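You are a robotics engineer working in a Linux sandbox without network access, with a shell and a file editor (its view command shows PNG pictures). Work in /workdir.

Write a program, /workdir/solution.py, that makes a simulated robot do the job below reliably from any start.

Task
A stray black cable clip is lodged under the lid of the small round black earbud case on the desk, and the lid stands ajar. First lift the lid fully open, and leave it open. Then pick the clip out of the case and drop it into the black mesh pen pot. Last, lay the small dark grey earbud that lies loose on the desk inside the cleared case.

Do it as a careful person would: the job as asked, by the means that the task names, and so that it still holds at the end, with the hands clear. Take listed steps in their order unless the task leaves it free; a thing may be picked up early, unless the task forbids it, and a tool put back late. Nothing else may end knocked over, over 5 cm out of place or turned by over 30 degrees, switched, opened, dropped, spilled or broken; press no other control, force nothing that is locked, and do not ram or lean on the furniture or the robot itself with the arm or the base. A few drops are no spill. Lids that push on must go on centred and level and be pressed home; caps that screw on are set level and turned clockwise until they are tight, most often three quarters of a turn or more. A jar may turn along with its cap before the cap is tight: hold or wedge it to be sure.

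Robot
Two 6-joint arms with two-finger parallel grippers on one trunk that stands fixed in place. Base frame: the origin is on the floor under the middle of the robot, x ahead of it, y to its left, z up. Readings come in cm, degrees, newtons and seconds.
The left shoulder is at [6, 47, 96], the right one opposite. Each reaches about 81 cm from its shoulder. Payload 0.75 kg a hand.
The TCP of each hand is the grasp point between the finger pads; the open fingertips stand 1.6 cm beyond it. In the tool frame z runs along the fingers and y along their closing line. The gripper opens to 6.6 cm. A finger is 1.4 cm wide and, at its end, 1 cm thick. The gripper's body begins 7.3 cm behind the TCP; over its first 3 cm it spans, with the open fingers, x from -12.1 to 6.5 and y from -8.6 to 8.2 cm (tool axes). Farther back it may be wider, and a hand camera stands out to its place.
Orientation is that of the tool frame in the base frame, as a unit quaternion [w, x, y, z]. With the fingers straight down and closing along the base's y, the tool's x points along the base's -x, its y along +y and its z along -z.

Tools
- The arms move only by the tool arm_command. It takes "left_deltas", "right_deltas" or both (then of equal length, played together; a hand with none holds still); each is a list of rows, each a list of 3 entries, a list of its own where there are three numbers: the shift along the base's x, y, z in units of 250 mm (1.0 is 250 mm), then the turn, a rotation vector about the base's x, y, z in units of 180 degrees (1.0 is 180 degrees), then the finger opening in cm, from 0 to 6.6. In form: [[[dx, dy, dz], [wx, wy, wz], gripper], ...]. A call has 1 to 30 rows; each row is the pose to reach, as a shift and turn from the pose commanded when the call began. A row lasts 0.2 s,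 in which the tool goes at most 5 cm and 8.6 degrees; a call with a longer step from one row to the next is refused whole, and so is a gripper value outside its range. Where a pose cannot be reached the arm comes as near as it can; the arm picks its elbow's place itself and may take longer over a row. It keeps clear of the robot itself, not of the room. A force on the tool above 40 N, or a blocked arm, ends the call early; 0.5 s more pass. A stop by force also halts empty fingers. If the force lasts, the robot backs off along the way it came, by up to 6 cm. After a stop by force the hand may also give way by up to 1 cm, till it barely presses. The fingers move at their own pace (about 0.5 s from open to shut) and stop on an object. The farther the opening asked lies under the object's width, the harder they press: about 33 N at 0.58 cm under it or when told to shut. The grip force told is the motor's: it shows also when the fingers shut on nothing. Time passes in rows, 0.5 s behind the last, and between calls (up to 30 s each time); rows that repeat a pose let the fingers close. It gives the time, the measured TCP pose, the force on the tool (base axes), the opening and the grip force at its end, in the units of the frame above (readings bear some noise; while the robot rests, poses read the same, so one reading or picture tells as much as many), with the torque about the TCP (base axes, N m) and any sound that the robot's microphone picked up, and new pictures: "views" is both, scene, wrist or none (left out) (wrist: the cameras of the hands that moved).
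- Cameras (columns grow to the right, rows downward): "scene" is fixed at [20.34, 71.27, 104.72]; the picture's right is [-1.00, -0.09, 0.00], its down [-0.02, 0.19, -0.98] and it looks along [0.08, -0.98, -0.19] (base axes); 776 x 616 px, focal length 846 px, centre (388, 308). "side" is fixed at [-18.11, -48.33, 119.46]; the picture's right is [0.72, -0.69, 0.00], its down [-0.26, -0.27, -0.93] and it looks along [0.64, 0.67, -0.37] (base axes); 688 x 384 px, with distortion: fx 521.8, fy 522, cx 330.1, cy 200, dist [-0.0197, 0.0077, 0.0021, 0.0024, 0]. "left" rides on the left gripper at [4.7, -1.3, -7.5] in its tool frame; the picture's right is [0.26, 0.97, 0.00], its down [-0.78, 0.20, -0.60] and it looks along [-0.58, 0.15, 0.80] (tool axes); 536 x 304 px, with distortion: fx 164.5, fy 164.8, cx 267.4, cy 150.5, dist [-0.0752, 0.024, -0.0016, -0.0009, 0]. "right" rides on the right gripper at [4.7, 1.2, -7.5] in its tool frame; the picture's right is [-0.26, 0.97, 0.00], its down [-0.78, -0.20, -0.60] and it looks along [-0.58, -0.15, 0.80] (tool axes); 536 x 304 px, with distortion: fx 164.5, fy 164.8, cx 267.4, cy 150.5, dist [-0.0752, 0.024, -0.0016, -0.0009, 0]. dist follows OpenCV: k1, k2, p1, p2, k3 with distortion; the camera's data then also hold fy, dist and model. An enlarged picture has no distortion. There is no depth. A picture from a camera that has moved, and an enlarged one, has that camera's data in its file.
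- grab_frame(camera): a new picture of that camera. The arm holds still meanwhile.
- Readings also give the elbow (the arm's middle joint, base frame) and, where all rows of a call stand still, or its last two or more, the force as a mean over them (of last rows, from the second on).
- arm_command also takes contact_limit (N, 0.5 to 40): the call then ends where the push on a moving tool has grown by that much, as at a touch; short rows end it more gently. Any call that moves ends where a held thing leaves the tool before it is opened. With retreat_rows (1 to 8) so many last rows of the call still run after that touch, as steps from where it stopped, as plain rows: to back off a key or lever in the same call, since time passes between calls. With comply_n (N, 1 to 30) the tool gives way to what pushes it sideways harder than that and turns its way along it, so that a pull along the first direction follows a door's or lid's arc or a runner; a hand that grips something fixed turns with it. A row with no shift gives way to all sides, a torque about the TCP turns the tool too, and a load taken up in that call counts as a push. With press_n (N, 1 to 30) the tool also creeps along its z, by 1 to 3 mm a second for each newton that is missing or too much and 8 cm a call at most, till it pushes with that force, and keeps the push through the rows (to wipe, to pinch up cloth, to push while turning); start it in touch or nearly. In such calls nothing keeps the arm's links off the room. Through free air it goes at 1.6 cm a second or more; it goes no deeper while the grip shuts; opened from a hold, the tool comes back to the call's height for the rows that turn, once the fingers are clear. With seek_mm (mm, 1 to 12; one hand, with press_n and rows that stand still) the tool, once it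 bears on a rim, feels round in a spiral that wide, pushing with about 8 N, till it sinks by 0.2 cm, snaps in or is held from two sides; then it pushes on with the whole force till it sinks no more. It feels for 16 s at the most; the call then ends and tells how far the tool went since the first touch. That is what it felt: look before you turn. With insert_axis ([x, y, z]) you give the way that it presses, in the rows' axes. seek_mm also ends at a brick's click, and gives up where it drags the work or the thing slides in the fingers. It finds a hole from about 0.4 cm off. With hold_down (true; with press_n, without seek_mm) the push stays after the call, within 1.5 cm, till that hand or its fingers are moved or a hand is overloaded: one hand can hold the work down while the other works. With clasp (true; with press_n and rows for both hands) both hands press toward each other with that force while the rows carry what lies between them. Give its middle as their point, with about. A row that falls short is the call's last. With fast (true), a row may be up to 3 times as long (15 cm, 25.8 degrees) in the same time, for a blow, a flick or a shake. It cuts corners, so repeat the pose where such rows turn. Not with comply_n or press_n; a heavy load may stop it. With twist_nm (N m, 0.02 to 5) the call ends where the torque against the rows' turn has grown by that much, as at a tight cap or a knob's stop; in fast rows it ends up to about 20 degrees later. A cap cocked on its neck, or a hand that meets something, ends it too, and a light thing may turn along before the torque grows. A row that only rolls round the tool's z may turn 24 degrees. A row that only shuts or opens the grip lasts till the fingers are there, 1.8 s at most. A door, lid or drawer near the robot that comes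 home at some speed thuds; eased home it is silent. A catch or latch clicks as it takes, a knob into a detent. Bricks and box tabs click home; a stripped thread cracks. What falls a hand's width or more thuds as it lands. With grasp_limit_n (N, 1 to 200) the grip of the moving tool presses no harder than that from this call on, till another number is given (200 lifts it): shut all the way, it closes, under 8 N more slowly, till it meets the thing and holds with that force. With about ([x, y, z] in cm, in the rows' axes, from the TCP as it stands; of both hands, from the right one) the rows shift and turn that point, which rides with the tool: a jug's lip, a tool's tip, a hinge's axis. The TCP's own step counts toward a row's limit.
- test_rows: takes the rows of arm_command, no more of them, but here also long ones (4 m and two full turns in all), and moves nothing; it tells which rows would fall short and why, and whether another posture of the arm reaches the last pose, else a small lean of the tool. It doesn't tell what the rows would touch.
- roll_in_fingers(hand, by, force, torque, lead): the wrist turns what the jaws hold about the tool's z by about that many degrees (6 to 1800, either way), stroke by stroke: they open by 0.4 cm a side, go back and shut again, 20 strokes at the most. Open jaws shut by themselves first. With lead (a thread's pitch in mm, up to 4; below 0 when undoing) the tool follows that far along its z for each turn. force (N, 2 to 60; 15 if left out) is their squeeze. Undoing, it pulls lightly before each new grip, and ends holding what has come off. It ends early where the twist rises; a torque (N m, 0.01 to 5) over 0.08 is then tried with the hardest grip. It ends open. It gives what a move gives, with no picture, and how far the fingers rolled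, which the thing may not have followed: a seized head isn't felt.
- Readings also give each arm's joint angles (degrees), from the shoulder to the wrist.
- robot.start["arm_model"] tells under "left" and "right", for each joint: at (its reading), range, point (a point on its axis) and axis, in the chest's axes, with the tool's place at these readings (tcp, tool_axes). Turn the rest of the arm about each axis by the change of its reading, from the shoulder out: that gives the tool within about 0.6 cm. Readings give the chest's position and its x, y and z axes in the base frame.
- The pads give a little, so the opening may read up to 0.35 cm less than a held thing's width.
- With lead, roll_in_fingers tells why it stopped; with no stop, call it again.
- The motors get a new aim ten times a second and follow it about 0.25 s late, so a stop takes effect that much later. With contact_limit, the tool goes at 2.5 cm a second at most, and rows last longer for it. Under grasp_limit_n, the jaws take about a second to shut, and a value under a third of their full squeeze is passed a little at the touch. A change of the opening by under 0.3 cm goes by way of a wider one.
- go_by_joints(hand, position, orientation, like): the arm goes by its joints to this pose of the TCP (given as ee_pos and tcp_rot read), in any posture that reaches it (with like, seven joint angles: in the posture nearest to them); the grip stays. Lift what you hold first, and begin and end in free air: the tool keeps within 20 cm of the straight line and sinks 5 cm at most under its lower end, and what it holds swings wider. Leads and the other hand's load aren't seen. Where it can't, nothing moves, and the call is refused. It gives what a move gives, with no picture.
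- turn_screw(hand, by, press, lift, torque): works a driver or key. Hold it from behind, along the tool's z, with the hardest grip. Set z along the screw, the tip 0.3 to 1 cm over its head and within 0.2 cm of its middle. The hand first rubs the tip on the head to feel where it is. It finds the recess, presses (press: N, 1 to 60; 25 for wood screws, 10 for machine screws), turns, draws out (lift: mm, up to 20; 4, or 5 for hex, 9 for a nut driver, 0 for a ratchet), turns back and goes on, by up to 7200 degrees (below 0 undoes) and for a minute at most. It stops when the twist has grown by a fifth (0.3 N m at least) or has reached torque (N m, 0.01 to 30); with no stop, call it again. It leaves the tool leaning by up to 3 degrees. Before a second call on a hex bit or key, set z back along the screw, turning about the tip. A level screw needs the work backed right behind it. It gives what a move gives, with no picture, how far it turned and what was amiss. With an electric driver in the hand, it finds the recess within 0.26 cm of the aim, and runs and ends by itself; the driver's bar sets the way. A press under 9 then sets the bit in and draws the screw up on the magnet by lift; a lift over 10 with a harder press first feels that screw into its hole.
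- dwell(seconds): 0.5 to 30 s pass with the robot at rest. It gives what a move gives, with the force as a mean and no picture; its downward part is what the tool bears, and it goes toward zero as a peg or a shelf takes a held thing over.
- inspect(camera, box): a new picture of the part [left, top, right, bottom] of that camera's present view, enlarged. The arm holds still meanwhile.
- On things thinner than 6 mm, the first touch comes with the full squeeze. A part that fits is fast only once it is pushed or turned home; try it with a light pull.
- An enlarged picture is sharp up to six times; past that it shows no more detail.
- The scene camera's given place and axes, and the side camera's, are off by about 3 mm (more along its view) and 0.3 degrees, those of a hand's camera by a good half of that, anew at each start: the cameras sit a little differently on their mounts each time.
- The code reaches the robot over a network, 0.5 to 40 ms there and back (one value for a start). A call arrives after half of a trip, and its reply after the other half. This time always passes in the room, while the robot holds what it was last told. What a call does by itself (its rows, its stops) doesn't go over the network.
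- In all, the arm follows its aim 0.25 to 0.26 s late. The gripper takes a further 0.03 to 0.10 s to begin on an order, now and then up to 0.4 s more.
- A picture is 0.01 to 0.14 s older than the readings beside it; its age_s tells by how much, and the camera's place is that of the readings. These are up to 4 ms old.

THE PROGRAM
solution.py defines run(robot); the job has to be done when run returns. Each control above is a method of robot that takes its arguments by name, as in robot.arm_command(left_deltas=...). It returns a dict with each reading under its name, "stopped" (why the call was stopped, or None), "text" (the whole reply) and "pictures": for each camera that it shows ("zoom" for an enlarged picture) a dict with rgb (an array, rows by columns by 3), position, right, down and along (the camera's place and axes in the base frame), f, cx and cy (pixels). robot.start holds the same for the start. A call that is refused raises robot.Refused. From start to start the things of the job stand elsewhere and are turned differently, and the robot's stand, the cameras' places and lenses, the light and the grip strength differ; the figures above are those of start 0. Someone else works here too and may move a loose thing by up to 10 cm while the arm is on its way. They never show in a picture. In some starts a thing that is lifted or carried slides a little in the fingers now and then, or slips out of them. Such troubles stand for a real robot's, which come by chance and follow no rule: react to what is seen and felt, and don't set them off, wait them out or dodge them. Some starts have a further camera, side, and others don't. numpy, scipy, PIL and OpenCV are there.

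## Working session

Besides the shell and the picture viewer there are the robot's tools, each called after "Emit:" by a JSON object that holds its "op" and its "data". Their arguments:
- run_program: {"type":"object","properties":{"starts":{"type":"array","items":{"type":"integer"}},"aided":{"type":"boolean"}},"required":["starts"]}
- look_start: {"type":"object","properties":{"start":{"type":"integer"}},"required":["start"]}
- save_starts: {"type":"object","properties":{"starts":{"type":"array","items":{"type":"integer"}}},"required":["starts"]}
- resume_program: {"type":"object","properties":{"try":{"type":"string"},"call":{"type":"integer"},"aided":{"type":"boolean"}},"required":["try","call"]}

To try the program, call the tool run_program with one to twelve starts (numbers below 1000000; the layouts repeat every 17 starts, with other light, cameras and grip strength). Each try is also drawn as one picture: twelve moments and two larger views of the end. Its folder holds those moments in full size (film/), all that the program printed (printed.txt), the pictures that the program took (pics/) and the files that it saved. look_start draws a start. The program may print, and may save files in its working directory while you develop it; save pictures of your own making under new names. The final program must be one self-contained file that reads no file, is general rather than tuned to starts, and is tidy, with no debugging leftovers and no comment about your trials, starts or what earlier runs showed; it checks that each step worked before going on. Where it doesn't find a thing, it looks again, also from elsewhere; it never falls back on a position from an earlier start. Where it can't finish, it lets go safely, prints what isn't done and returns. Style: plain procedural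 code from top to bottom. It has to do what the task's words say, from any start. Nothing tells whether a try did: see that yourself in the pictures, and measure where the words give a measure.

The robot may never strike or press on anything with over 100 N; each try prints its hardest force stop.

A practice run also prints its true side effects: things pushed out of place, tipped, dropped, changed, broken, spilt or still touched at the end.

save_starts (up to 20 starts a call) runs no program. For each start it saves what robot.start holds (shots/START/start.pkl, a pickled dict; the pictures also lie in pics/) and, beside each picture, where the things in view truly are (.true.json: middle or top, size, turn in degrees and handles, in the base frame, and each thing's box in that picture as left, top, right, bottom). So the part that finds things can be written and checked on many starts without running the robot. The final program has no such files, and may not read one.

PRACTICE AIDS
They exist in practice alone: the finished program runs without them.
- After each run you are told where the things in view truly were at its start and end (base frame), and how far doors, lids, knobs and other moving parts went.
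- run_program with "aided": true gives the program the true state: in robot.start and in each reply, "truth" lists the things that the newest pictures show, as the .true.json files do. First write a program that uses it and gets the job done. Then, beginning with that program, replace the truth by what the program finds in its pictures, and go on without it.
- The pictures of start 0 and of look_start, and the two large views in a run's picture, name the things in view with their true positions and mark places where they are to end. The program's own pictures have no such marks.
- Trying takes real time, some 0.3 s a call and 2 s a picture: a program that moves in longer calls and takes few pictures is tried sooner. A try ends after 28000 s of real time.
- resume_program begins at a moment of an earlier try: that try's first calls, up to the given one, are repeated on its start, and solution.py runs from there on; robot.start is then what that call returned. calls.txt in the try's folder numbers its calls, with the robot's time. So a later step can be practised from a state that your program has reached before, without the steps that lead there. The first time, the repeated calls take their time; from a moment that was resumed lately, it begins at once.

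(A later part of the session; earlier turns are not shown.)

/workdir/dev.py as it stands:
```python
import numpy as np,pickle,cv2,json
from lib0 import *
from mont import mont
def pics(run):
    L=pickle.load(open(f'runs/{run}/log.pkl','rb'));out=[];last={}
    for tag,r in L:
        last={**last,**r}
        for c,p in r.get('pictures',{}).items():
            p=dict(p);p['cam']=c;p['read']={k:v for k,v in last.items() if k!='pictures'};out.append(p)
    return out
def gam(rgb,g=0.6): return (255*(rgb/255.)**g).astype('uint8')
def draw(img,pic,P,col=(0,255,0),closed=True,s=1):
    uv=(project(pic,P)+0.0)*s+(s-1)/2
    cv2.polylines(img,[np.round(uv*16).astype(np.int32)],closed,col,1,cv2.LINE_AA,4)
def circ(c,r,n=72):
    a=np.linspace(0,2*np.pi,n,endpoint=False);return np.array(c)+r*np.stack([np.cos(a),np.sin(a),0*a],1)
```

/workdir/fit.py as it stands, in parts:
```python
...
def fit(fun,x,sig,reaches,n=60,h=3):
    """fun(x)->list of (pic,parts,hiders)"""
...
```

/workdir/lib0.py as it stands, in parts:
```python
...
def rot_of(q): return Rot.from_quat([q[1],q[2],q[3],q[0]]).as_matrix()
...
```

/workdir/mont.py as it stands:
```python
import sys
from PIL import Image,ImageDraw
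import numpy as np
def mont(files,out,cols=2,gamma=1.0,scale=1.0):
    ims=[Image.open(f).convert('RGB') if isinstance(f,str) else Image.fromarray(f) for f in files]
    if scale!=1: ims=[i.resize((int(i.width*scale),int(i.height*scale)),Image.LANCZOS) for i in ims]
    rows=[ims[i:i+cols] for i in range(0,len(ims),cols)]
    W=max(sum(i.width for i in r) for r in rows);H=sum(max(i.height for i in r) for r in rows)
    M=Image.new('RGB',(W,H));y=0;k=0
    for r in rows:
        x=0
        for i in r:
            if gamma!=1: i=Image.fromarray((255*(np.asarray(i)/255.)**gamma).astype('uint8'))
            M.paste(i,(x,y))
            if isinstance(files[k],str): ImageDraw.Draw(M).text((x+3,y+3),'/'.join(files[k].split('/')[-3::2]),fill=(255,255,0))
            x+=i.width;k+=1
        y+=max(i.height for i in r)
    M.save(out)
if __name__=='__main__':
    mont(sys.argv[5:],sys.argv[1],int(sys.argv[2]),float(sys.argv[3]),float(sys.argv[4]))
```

View /tmp/b.png

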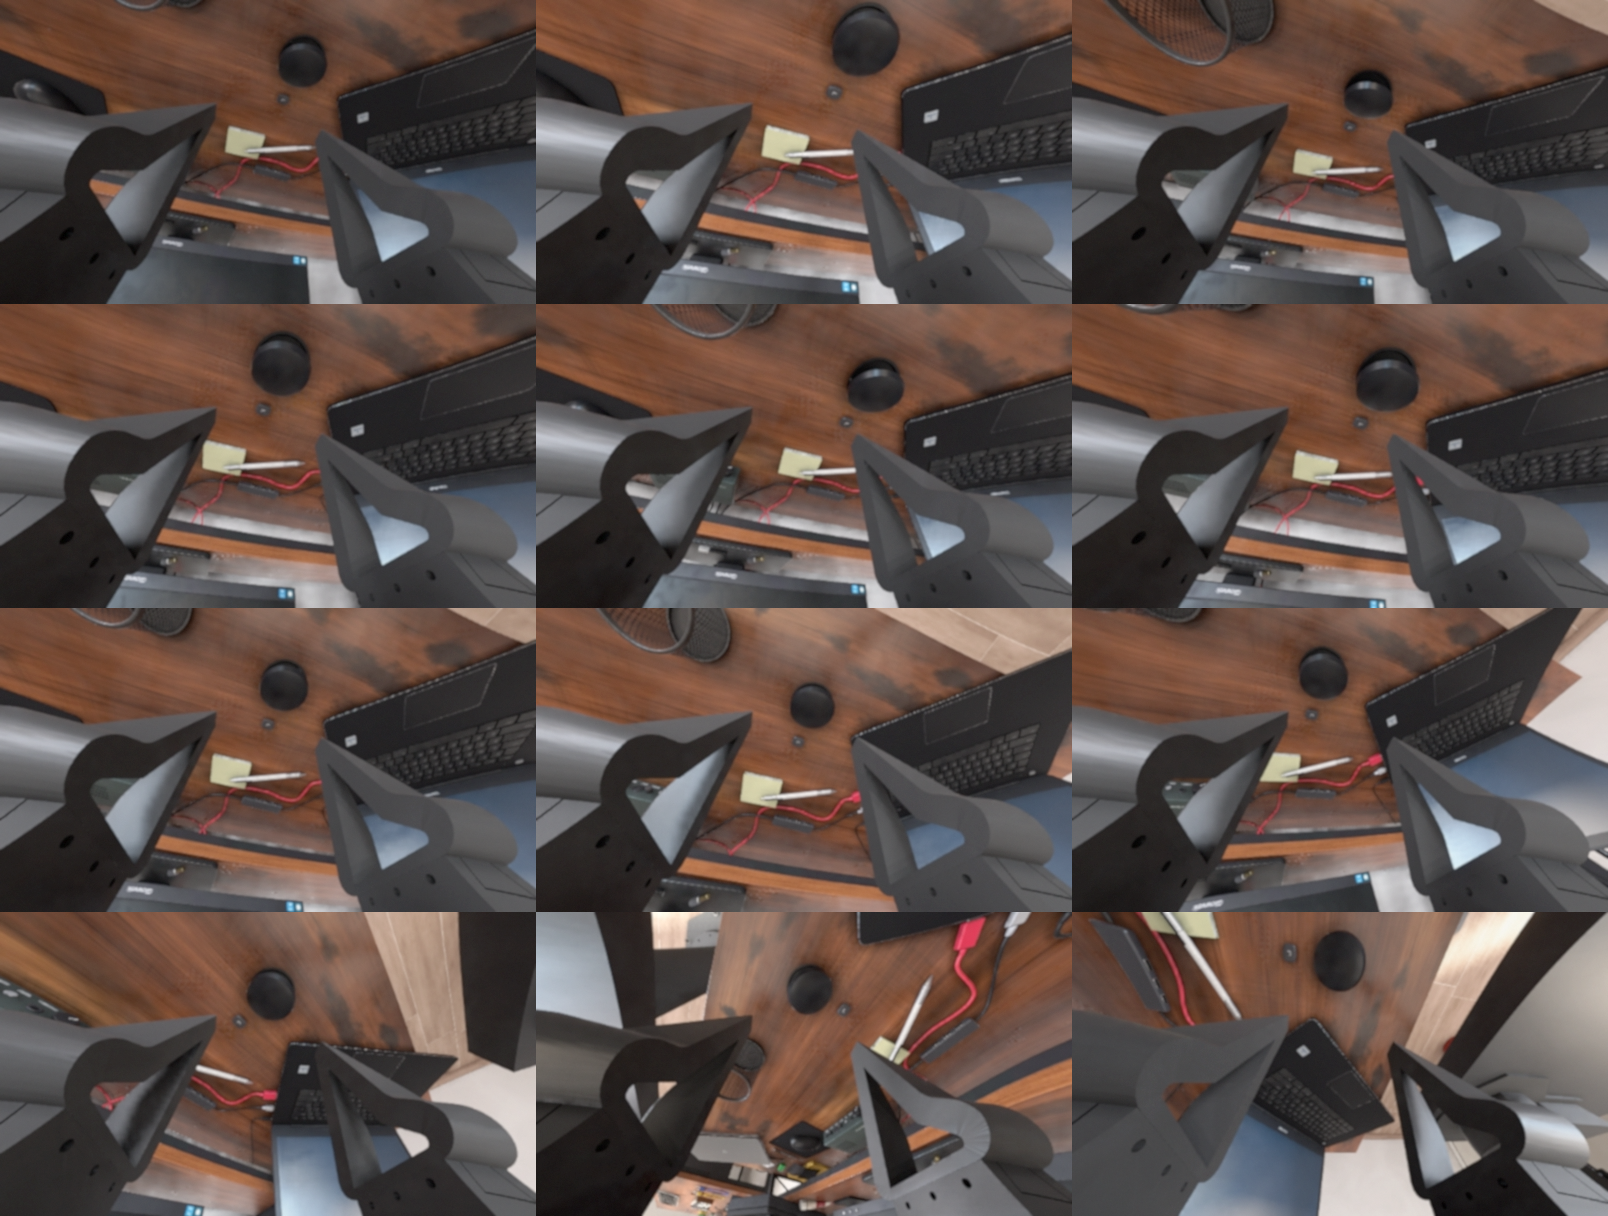

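View /tmp/c.png

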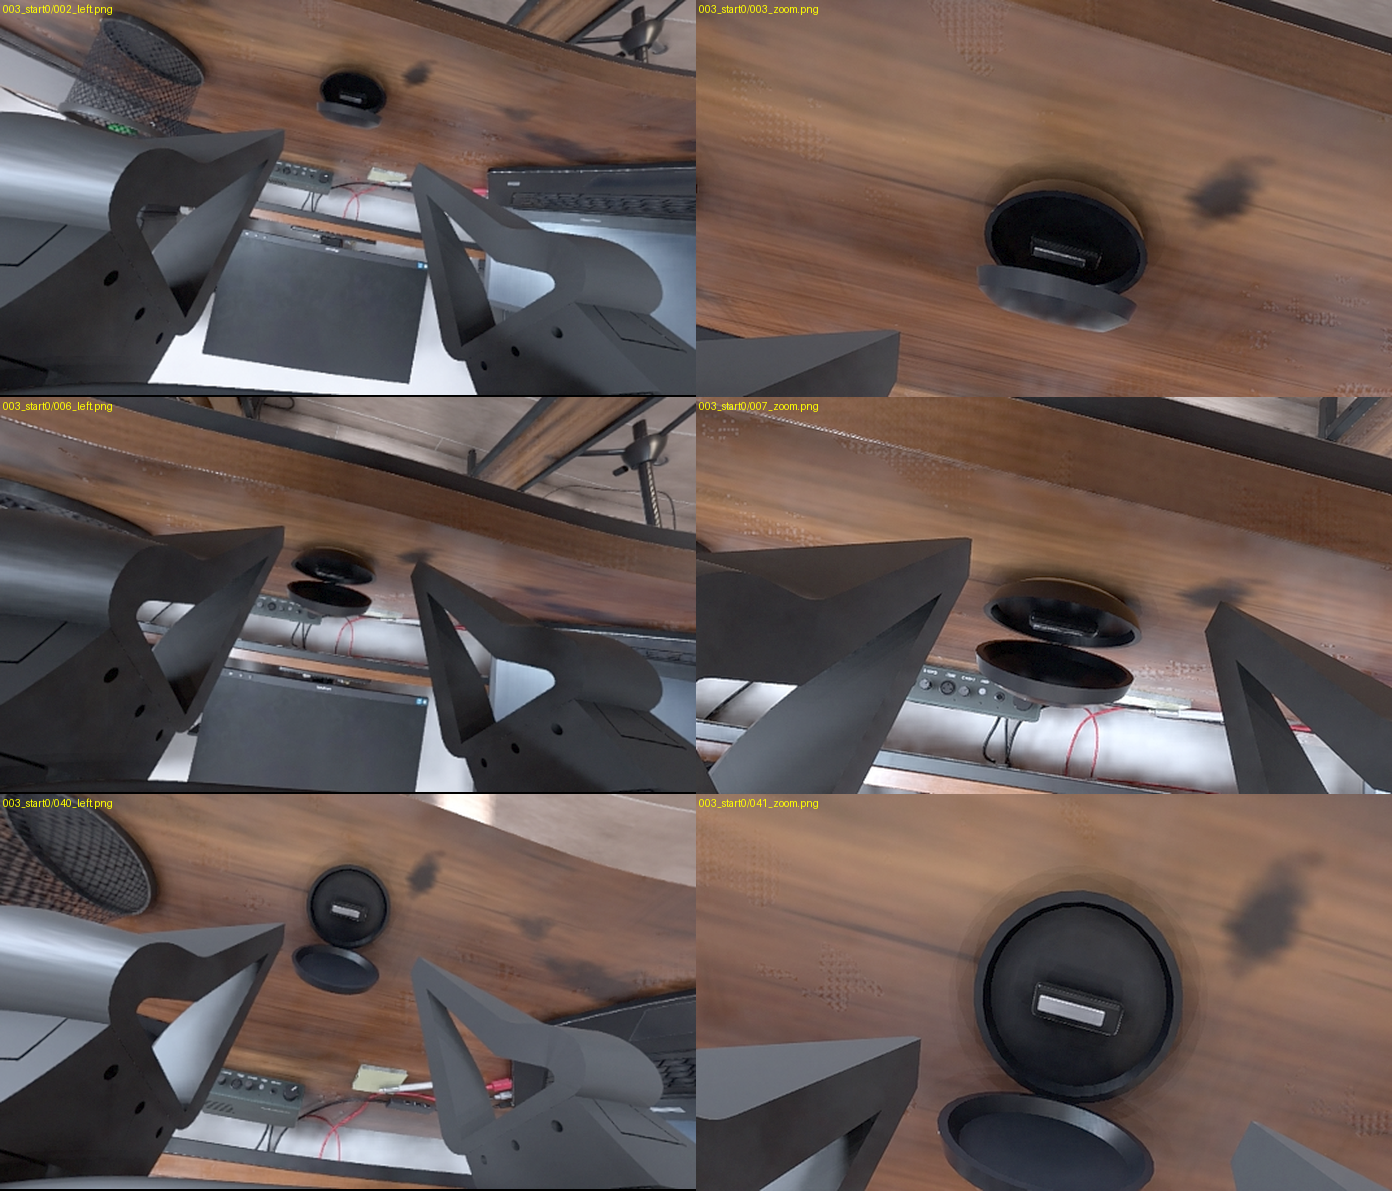

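```bash
cd /workdir; cat runs/004_start0/solution.py | sed -n '/^def run/,$p' | head -60; cat runs/005_start14/solution.py | sed -n '/^def run/,$p'; head -c 1500 runs/005_start14/calls.txt; python3 mont.py /tmp/d.png 2 0.6 0.9 runs/006_start0/pics/{004,005,009,010}_zoom.png
```

```text
def run(robot):
    init(robot); st=robot.start
    D=[]
    p0,R0=pose('left')
    cmd=[p0.copy(),R0.copy()]
    def mv(d,w=(0,0,0),tag='',**kw):
        r=rel('left',d,w,**kw); cmd[0]=cmd[0]+d; cmd[1]=Rot.from_rotvec(w).as_matrix()@cmd[1]
        D.append((tag,cmd[0].copy(),cmd[1].copy(),{k:v for k,v in r.items() if k not in('pictures','truth','text')}))
    def dw(t):
        r=note(robot.dwell(seconds=t)); D.append(('dwell',cmd[0].copy(),cmd[1].copy(),{k:v for k,v in r.items() if k not in('pictures','truth','text')}))
    mv(np.array([44,20,92])-p0,tag='big')
    dw(1);dw(3);dw(10)
    for ax in (2,0,1):
        for sg,n in((-1,12),(1,20),(-1,12)):
            for i in range(n):
                d=np.zeros(3);d[ax]=.2*sg;mv(d,tag=f'ax{ax}')
        dw(3)
    for k in range(3):
        mv(np.array([0,0,-3.]),tag='z3');mv(np.array([0,0,3.]),tag='z3')
    mv(np.array([0,0,-3.]),tag='z3slow',step=.2)
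    for i in range(10): mv(np.array([0,0,-.05]),tag='fine')
    rng=np.random.default_rng(0)
    for i in range(40):
        T=np.array([rng.uniform(33,48),rng.uniform(12,28),rng.uniform(88,96)])
        Rt=Rot.from_rotvec(rng.normal(0,.15,3)).as_matrix()@DOWN
        mv(T-cmd[0],Rot.from_matrix(Rt@cmd[1].T).as_rotvec(),tag='rand')
    pickle.dump(D,open('servo.pkl','wb'))
def run(robot):
    init(robot); st=robot.start
    C=np.array(truth(st,'earbud case')['centre']);B=np.array(truth(st,'left earbud')['centre']);Pp=np.array(truth(st,'pen pot')['centre'])
    for P,h in ((C+[0,0,2],70),(B,50),(Pp,90)): zoom_at('scene',st['pictures']['scene'],P,h)
    M=(C+Pp)/2
    def shot(p,R):
        goto('left',p,R)
        grab('left')
    base=np.array([M[0]+3,M[1]+4,92.])
    for d in ([0,0,4],[0,0,0],[4,0,0],[0,0,0],[-4,0,0],[0,0,0],[0,4,0],[0,0,0],[0,-4,0],[0,0,0],[0,0,-3],[0,0,0]):
        shot(base+d,Ry(-10)@DOWN)
    for R in (DOWN,Ry(-25)@DOWN,Ry(10)@DOWN,Rx(-15)@DOWN,Rx(15)@DOWN,Rz(-30)@DOWN,Rz(30)@DOWN):
        shot(base+[0,3,2],R)
    shot(base+[-6,0,0],Ry(-45)@DOWN)
    shot(base+[0,6,3],Rz(-80)@DOWN)
    shot(base+[0,6,3],DOWN)
    shot(base+[0,8,3],Rz(80)@DOWN)
    shot(base+[0,0,0],Ry(-10)@DOWN)
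    dump()
1 0.1 s inspect
2 0.1 s inspect
3 0.1 s inspect
4 2.3 s arm_command
5 2.3 s grab_frame
6 3.3 s arm_command
7 3.3 s grab_frame
8 4.3 s arm_command
9 4.4 s grab_frame
10 5.3 s arm_command
11 5.3 s grab_frame
12 6.3 s arm_command
13 6.3 s grab_frame
14 7.2 s arm_command
15 7.2 s grab_frame
16 8.3 s arm_command
17 8.3 s grab_frame
18 9.3 s arm_command
19 9.3 s grab_frame
20 10.2 s arm_command
21 10.2 s grab_frame
22 11.2 s arm_command
23 11.2 s grab_frame
24 11.9 s arm_command
25 12.0 s grab_frame
26 12.7 s arm_command
27 12.7 s grab_frame
28 13.7 s arm_command
29 13.7 s grab_frame
30 15.0 s arm_command
31 15.1 s grab_frame
32 16.6 s arm_command
33 16.6 s grab_frame
34 17.8 s arm_command
35 17.8 s grab_frame
36 19.3 s arm_command
37 19.4 s grab_frame
38 20.9 s arm_command
39 20.9 s grab_frame
40 23.3 s arm_command
41 23.3 s grab_frame
42 25.4 s arm_command
43 25.5 s grab_frame
44 28.6 s arm_command
45 28.6 s grab_frame
46 31.6 s arm_command
47 31.6 s grab_frame
48 34.5 s arm_command
49 34.6 s grab_frame
50 37.5 s arm_command
51 37.5 s grab_frame
```

View /tmp/d.png

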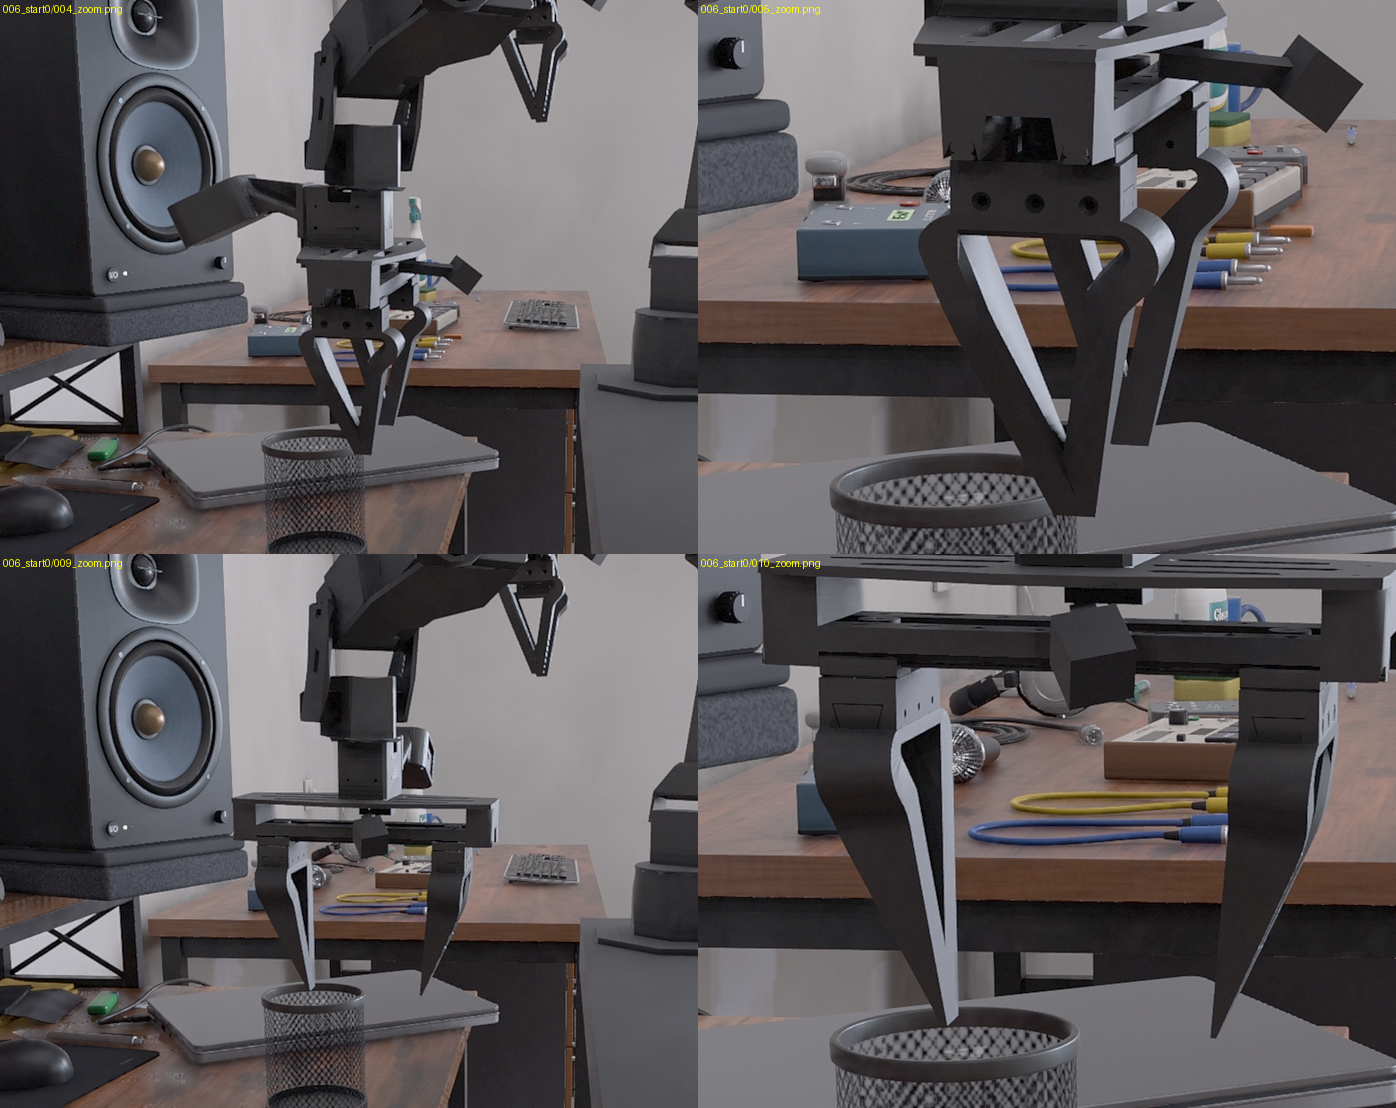

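```bash
cd /workdir; cat > /tmp/x.py <<'E'
import sys;sys.path.insert(0,'.')
from dev import *
from fit import *
P=[p for p in pics('006_start0') if p['cam']=='zoom' and p['rgb'].shape[0]<400]
def tool(p):
    r=p['read'];R=rot_of(r['left_tcp_rot']);t=np.array(r['left_ee_pos'])
    q=dict(p);q['position']=R.T@(np.array(p['position'])-t)
    for k in('right','down','along'):q[k]=R.T@np.array(p[k])
    return q
Q=[tool(p) for p in P]
def wedge(x,o,sg):
    pts=[]
    for s,a,b,t in((0,-x[3],x[3],.03),(2.5,x[4],x[5],x[6])):
        for xx in(a,b):
            for yy in(0,t): pts.append([xx+x[0],sg*(o/2+x[7]+yy)+x[1],1.6-s+x[2]])
    return np.array(pts)
def fun(x):
    out=[]
    for q in Q[:2]:
        o=q['read']['left_opening']
        for sg in(-1,1):
            w=wedge(x,o,sg);hid=w.copy();hid[:4]=w[4:]*.9+w[:4]*.1;hid[4:]=w[4:]+(w[4:]-w[:4])*.3;hid=hid+(hid-hid.mean(0))*.1
            out.append((q,[w],[hid]))
    return out
ims=[]
for x0 in([.35,0,0,.54,-1.6,1.06,1.08,0],):
    x,r,M=fit(fun,x0,[.3,.3,.3,.2,.5,.3,.3,.05],[25,15,8,4,3],n=100)
    print(x,np.median(np.abs(r)),len(r))
    for k,q in enumerate(Q):
        im=cv2.resize(gam(q['rgb']),None,fx=2,fy=2);o=q['read']['left_opening']
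        for sg in(-1,1):
            w=wedge(x,o,sg)
            for e in([0,2,6,4],[1,3,7,5],[2,3,7,6]): draw(im,q,w[e],s=2)
        if k<2:
            for m in M[2*k:2*k+2]:
                for u in m[4]: cv2.circle(im,(int(u[0]*2),int(u[1]*2)),2,(255,0,0),-1)
        ims.append(im)
mont(ims[:2],'/tmp/a.png',1)
E
python3 < /tmp/x.py
```

```text
Traceback (most recent call last):
  File "<stdin>", line 28, in <module>
ValueError: setting an array element with a sequence. The requested array has an inhomogeneous shape after 1 dimensions. The detected shape was (4,) + inhomogeneous part.
```

View /tmp/a.png

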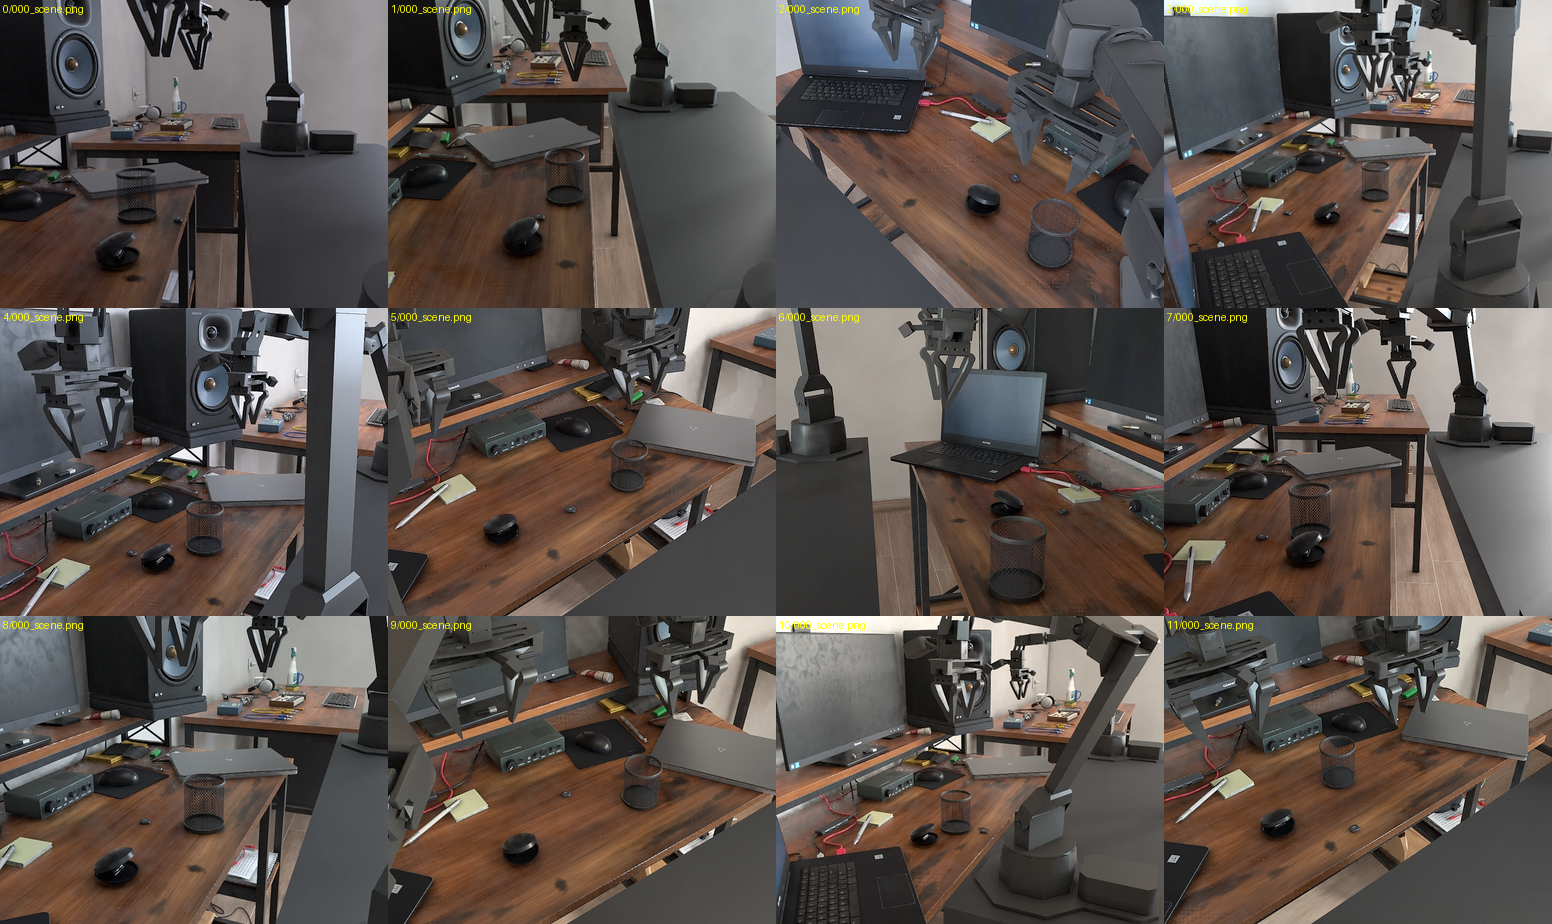

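```bash
cd /workdir; sed -i 's/print(x,np.median(np.abs(r)),len(r))/print(x,np.median(np.abs(np.concatenate(r))))/' /tmp/x.py; python3 < /tmp/x.py
```

```text
[ 0.36  0.06  0.24  0.53 -0.77  0.98  1.3  -0.04] 0.25321258706308314
```

View /tmp/a.png

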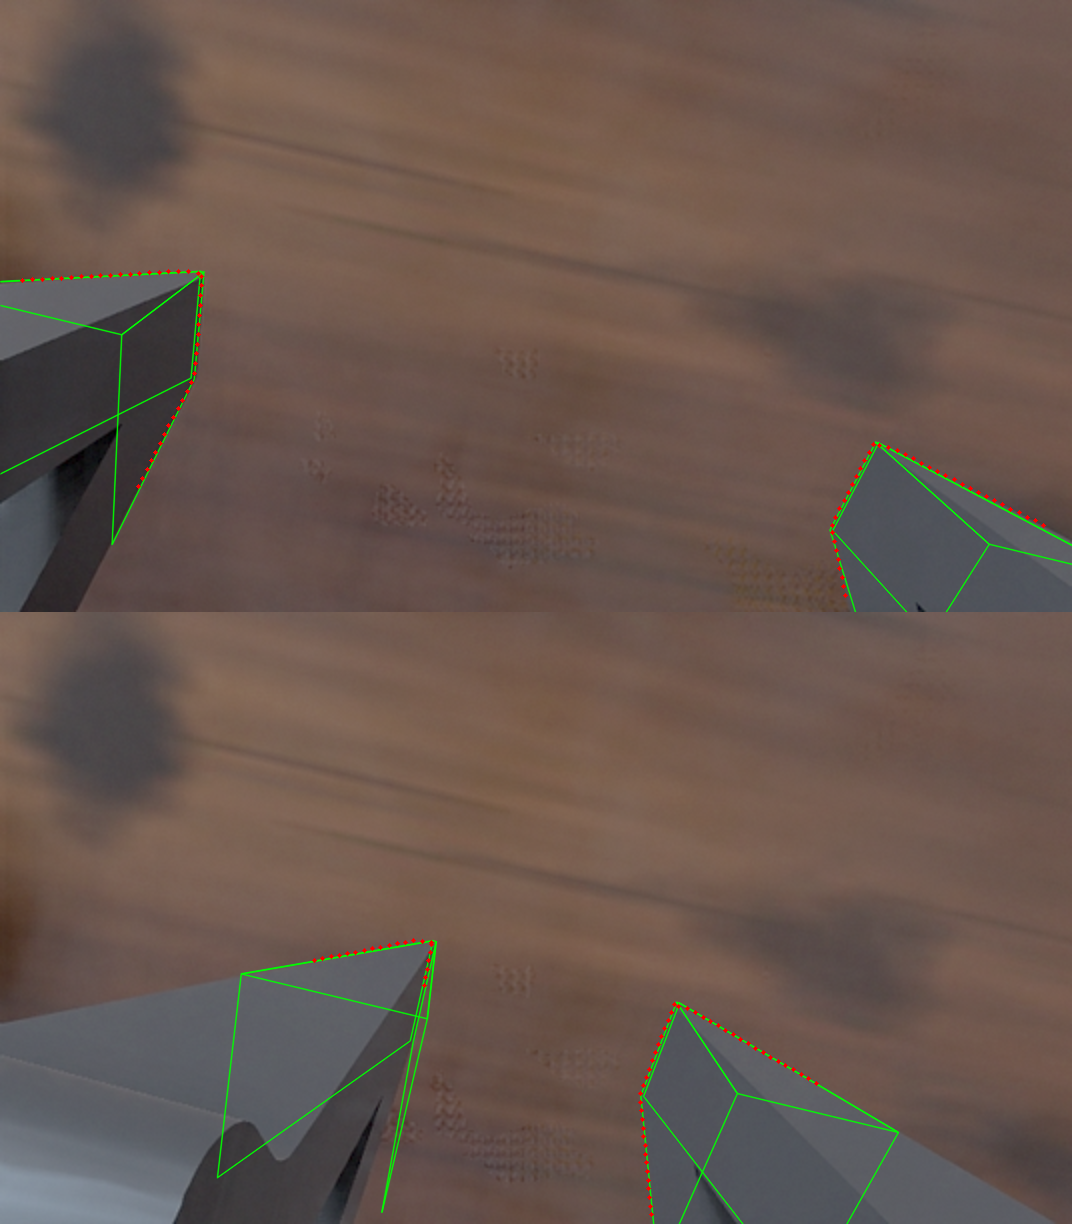

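```bash
cd /workdir; sed -i 's/for yy in(0,t): pts/for yy in(x[8]*s,t): pts/; s/\[.35,0,0,.54,-1.6,1.06,1.08,0\]/[.35,0,0,.54,-1.6,1.06,1.28,0,.1]/; s/\[.3,.3,.3,.2,.5,.3,.3,.05\]/[.3,.3,.3,.2,.5,.3,.3,.05,.1]/; s/hid=hid+(hid-hid.mean(0))\*.1/hid=hid+(hid-hid.mean(0))*.02/' /tmp/x.py; python3 < /tmp/x.py
```

```text
[ 0.35  0.06  0.27  0.52 -1.44  0.97  1.28 -0.03  0.09] 0.26998270037123473
```

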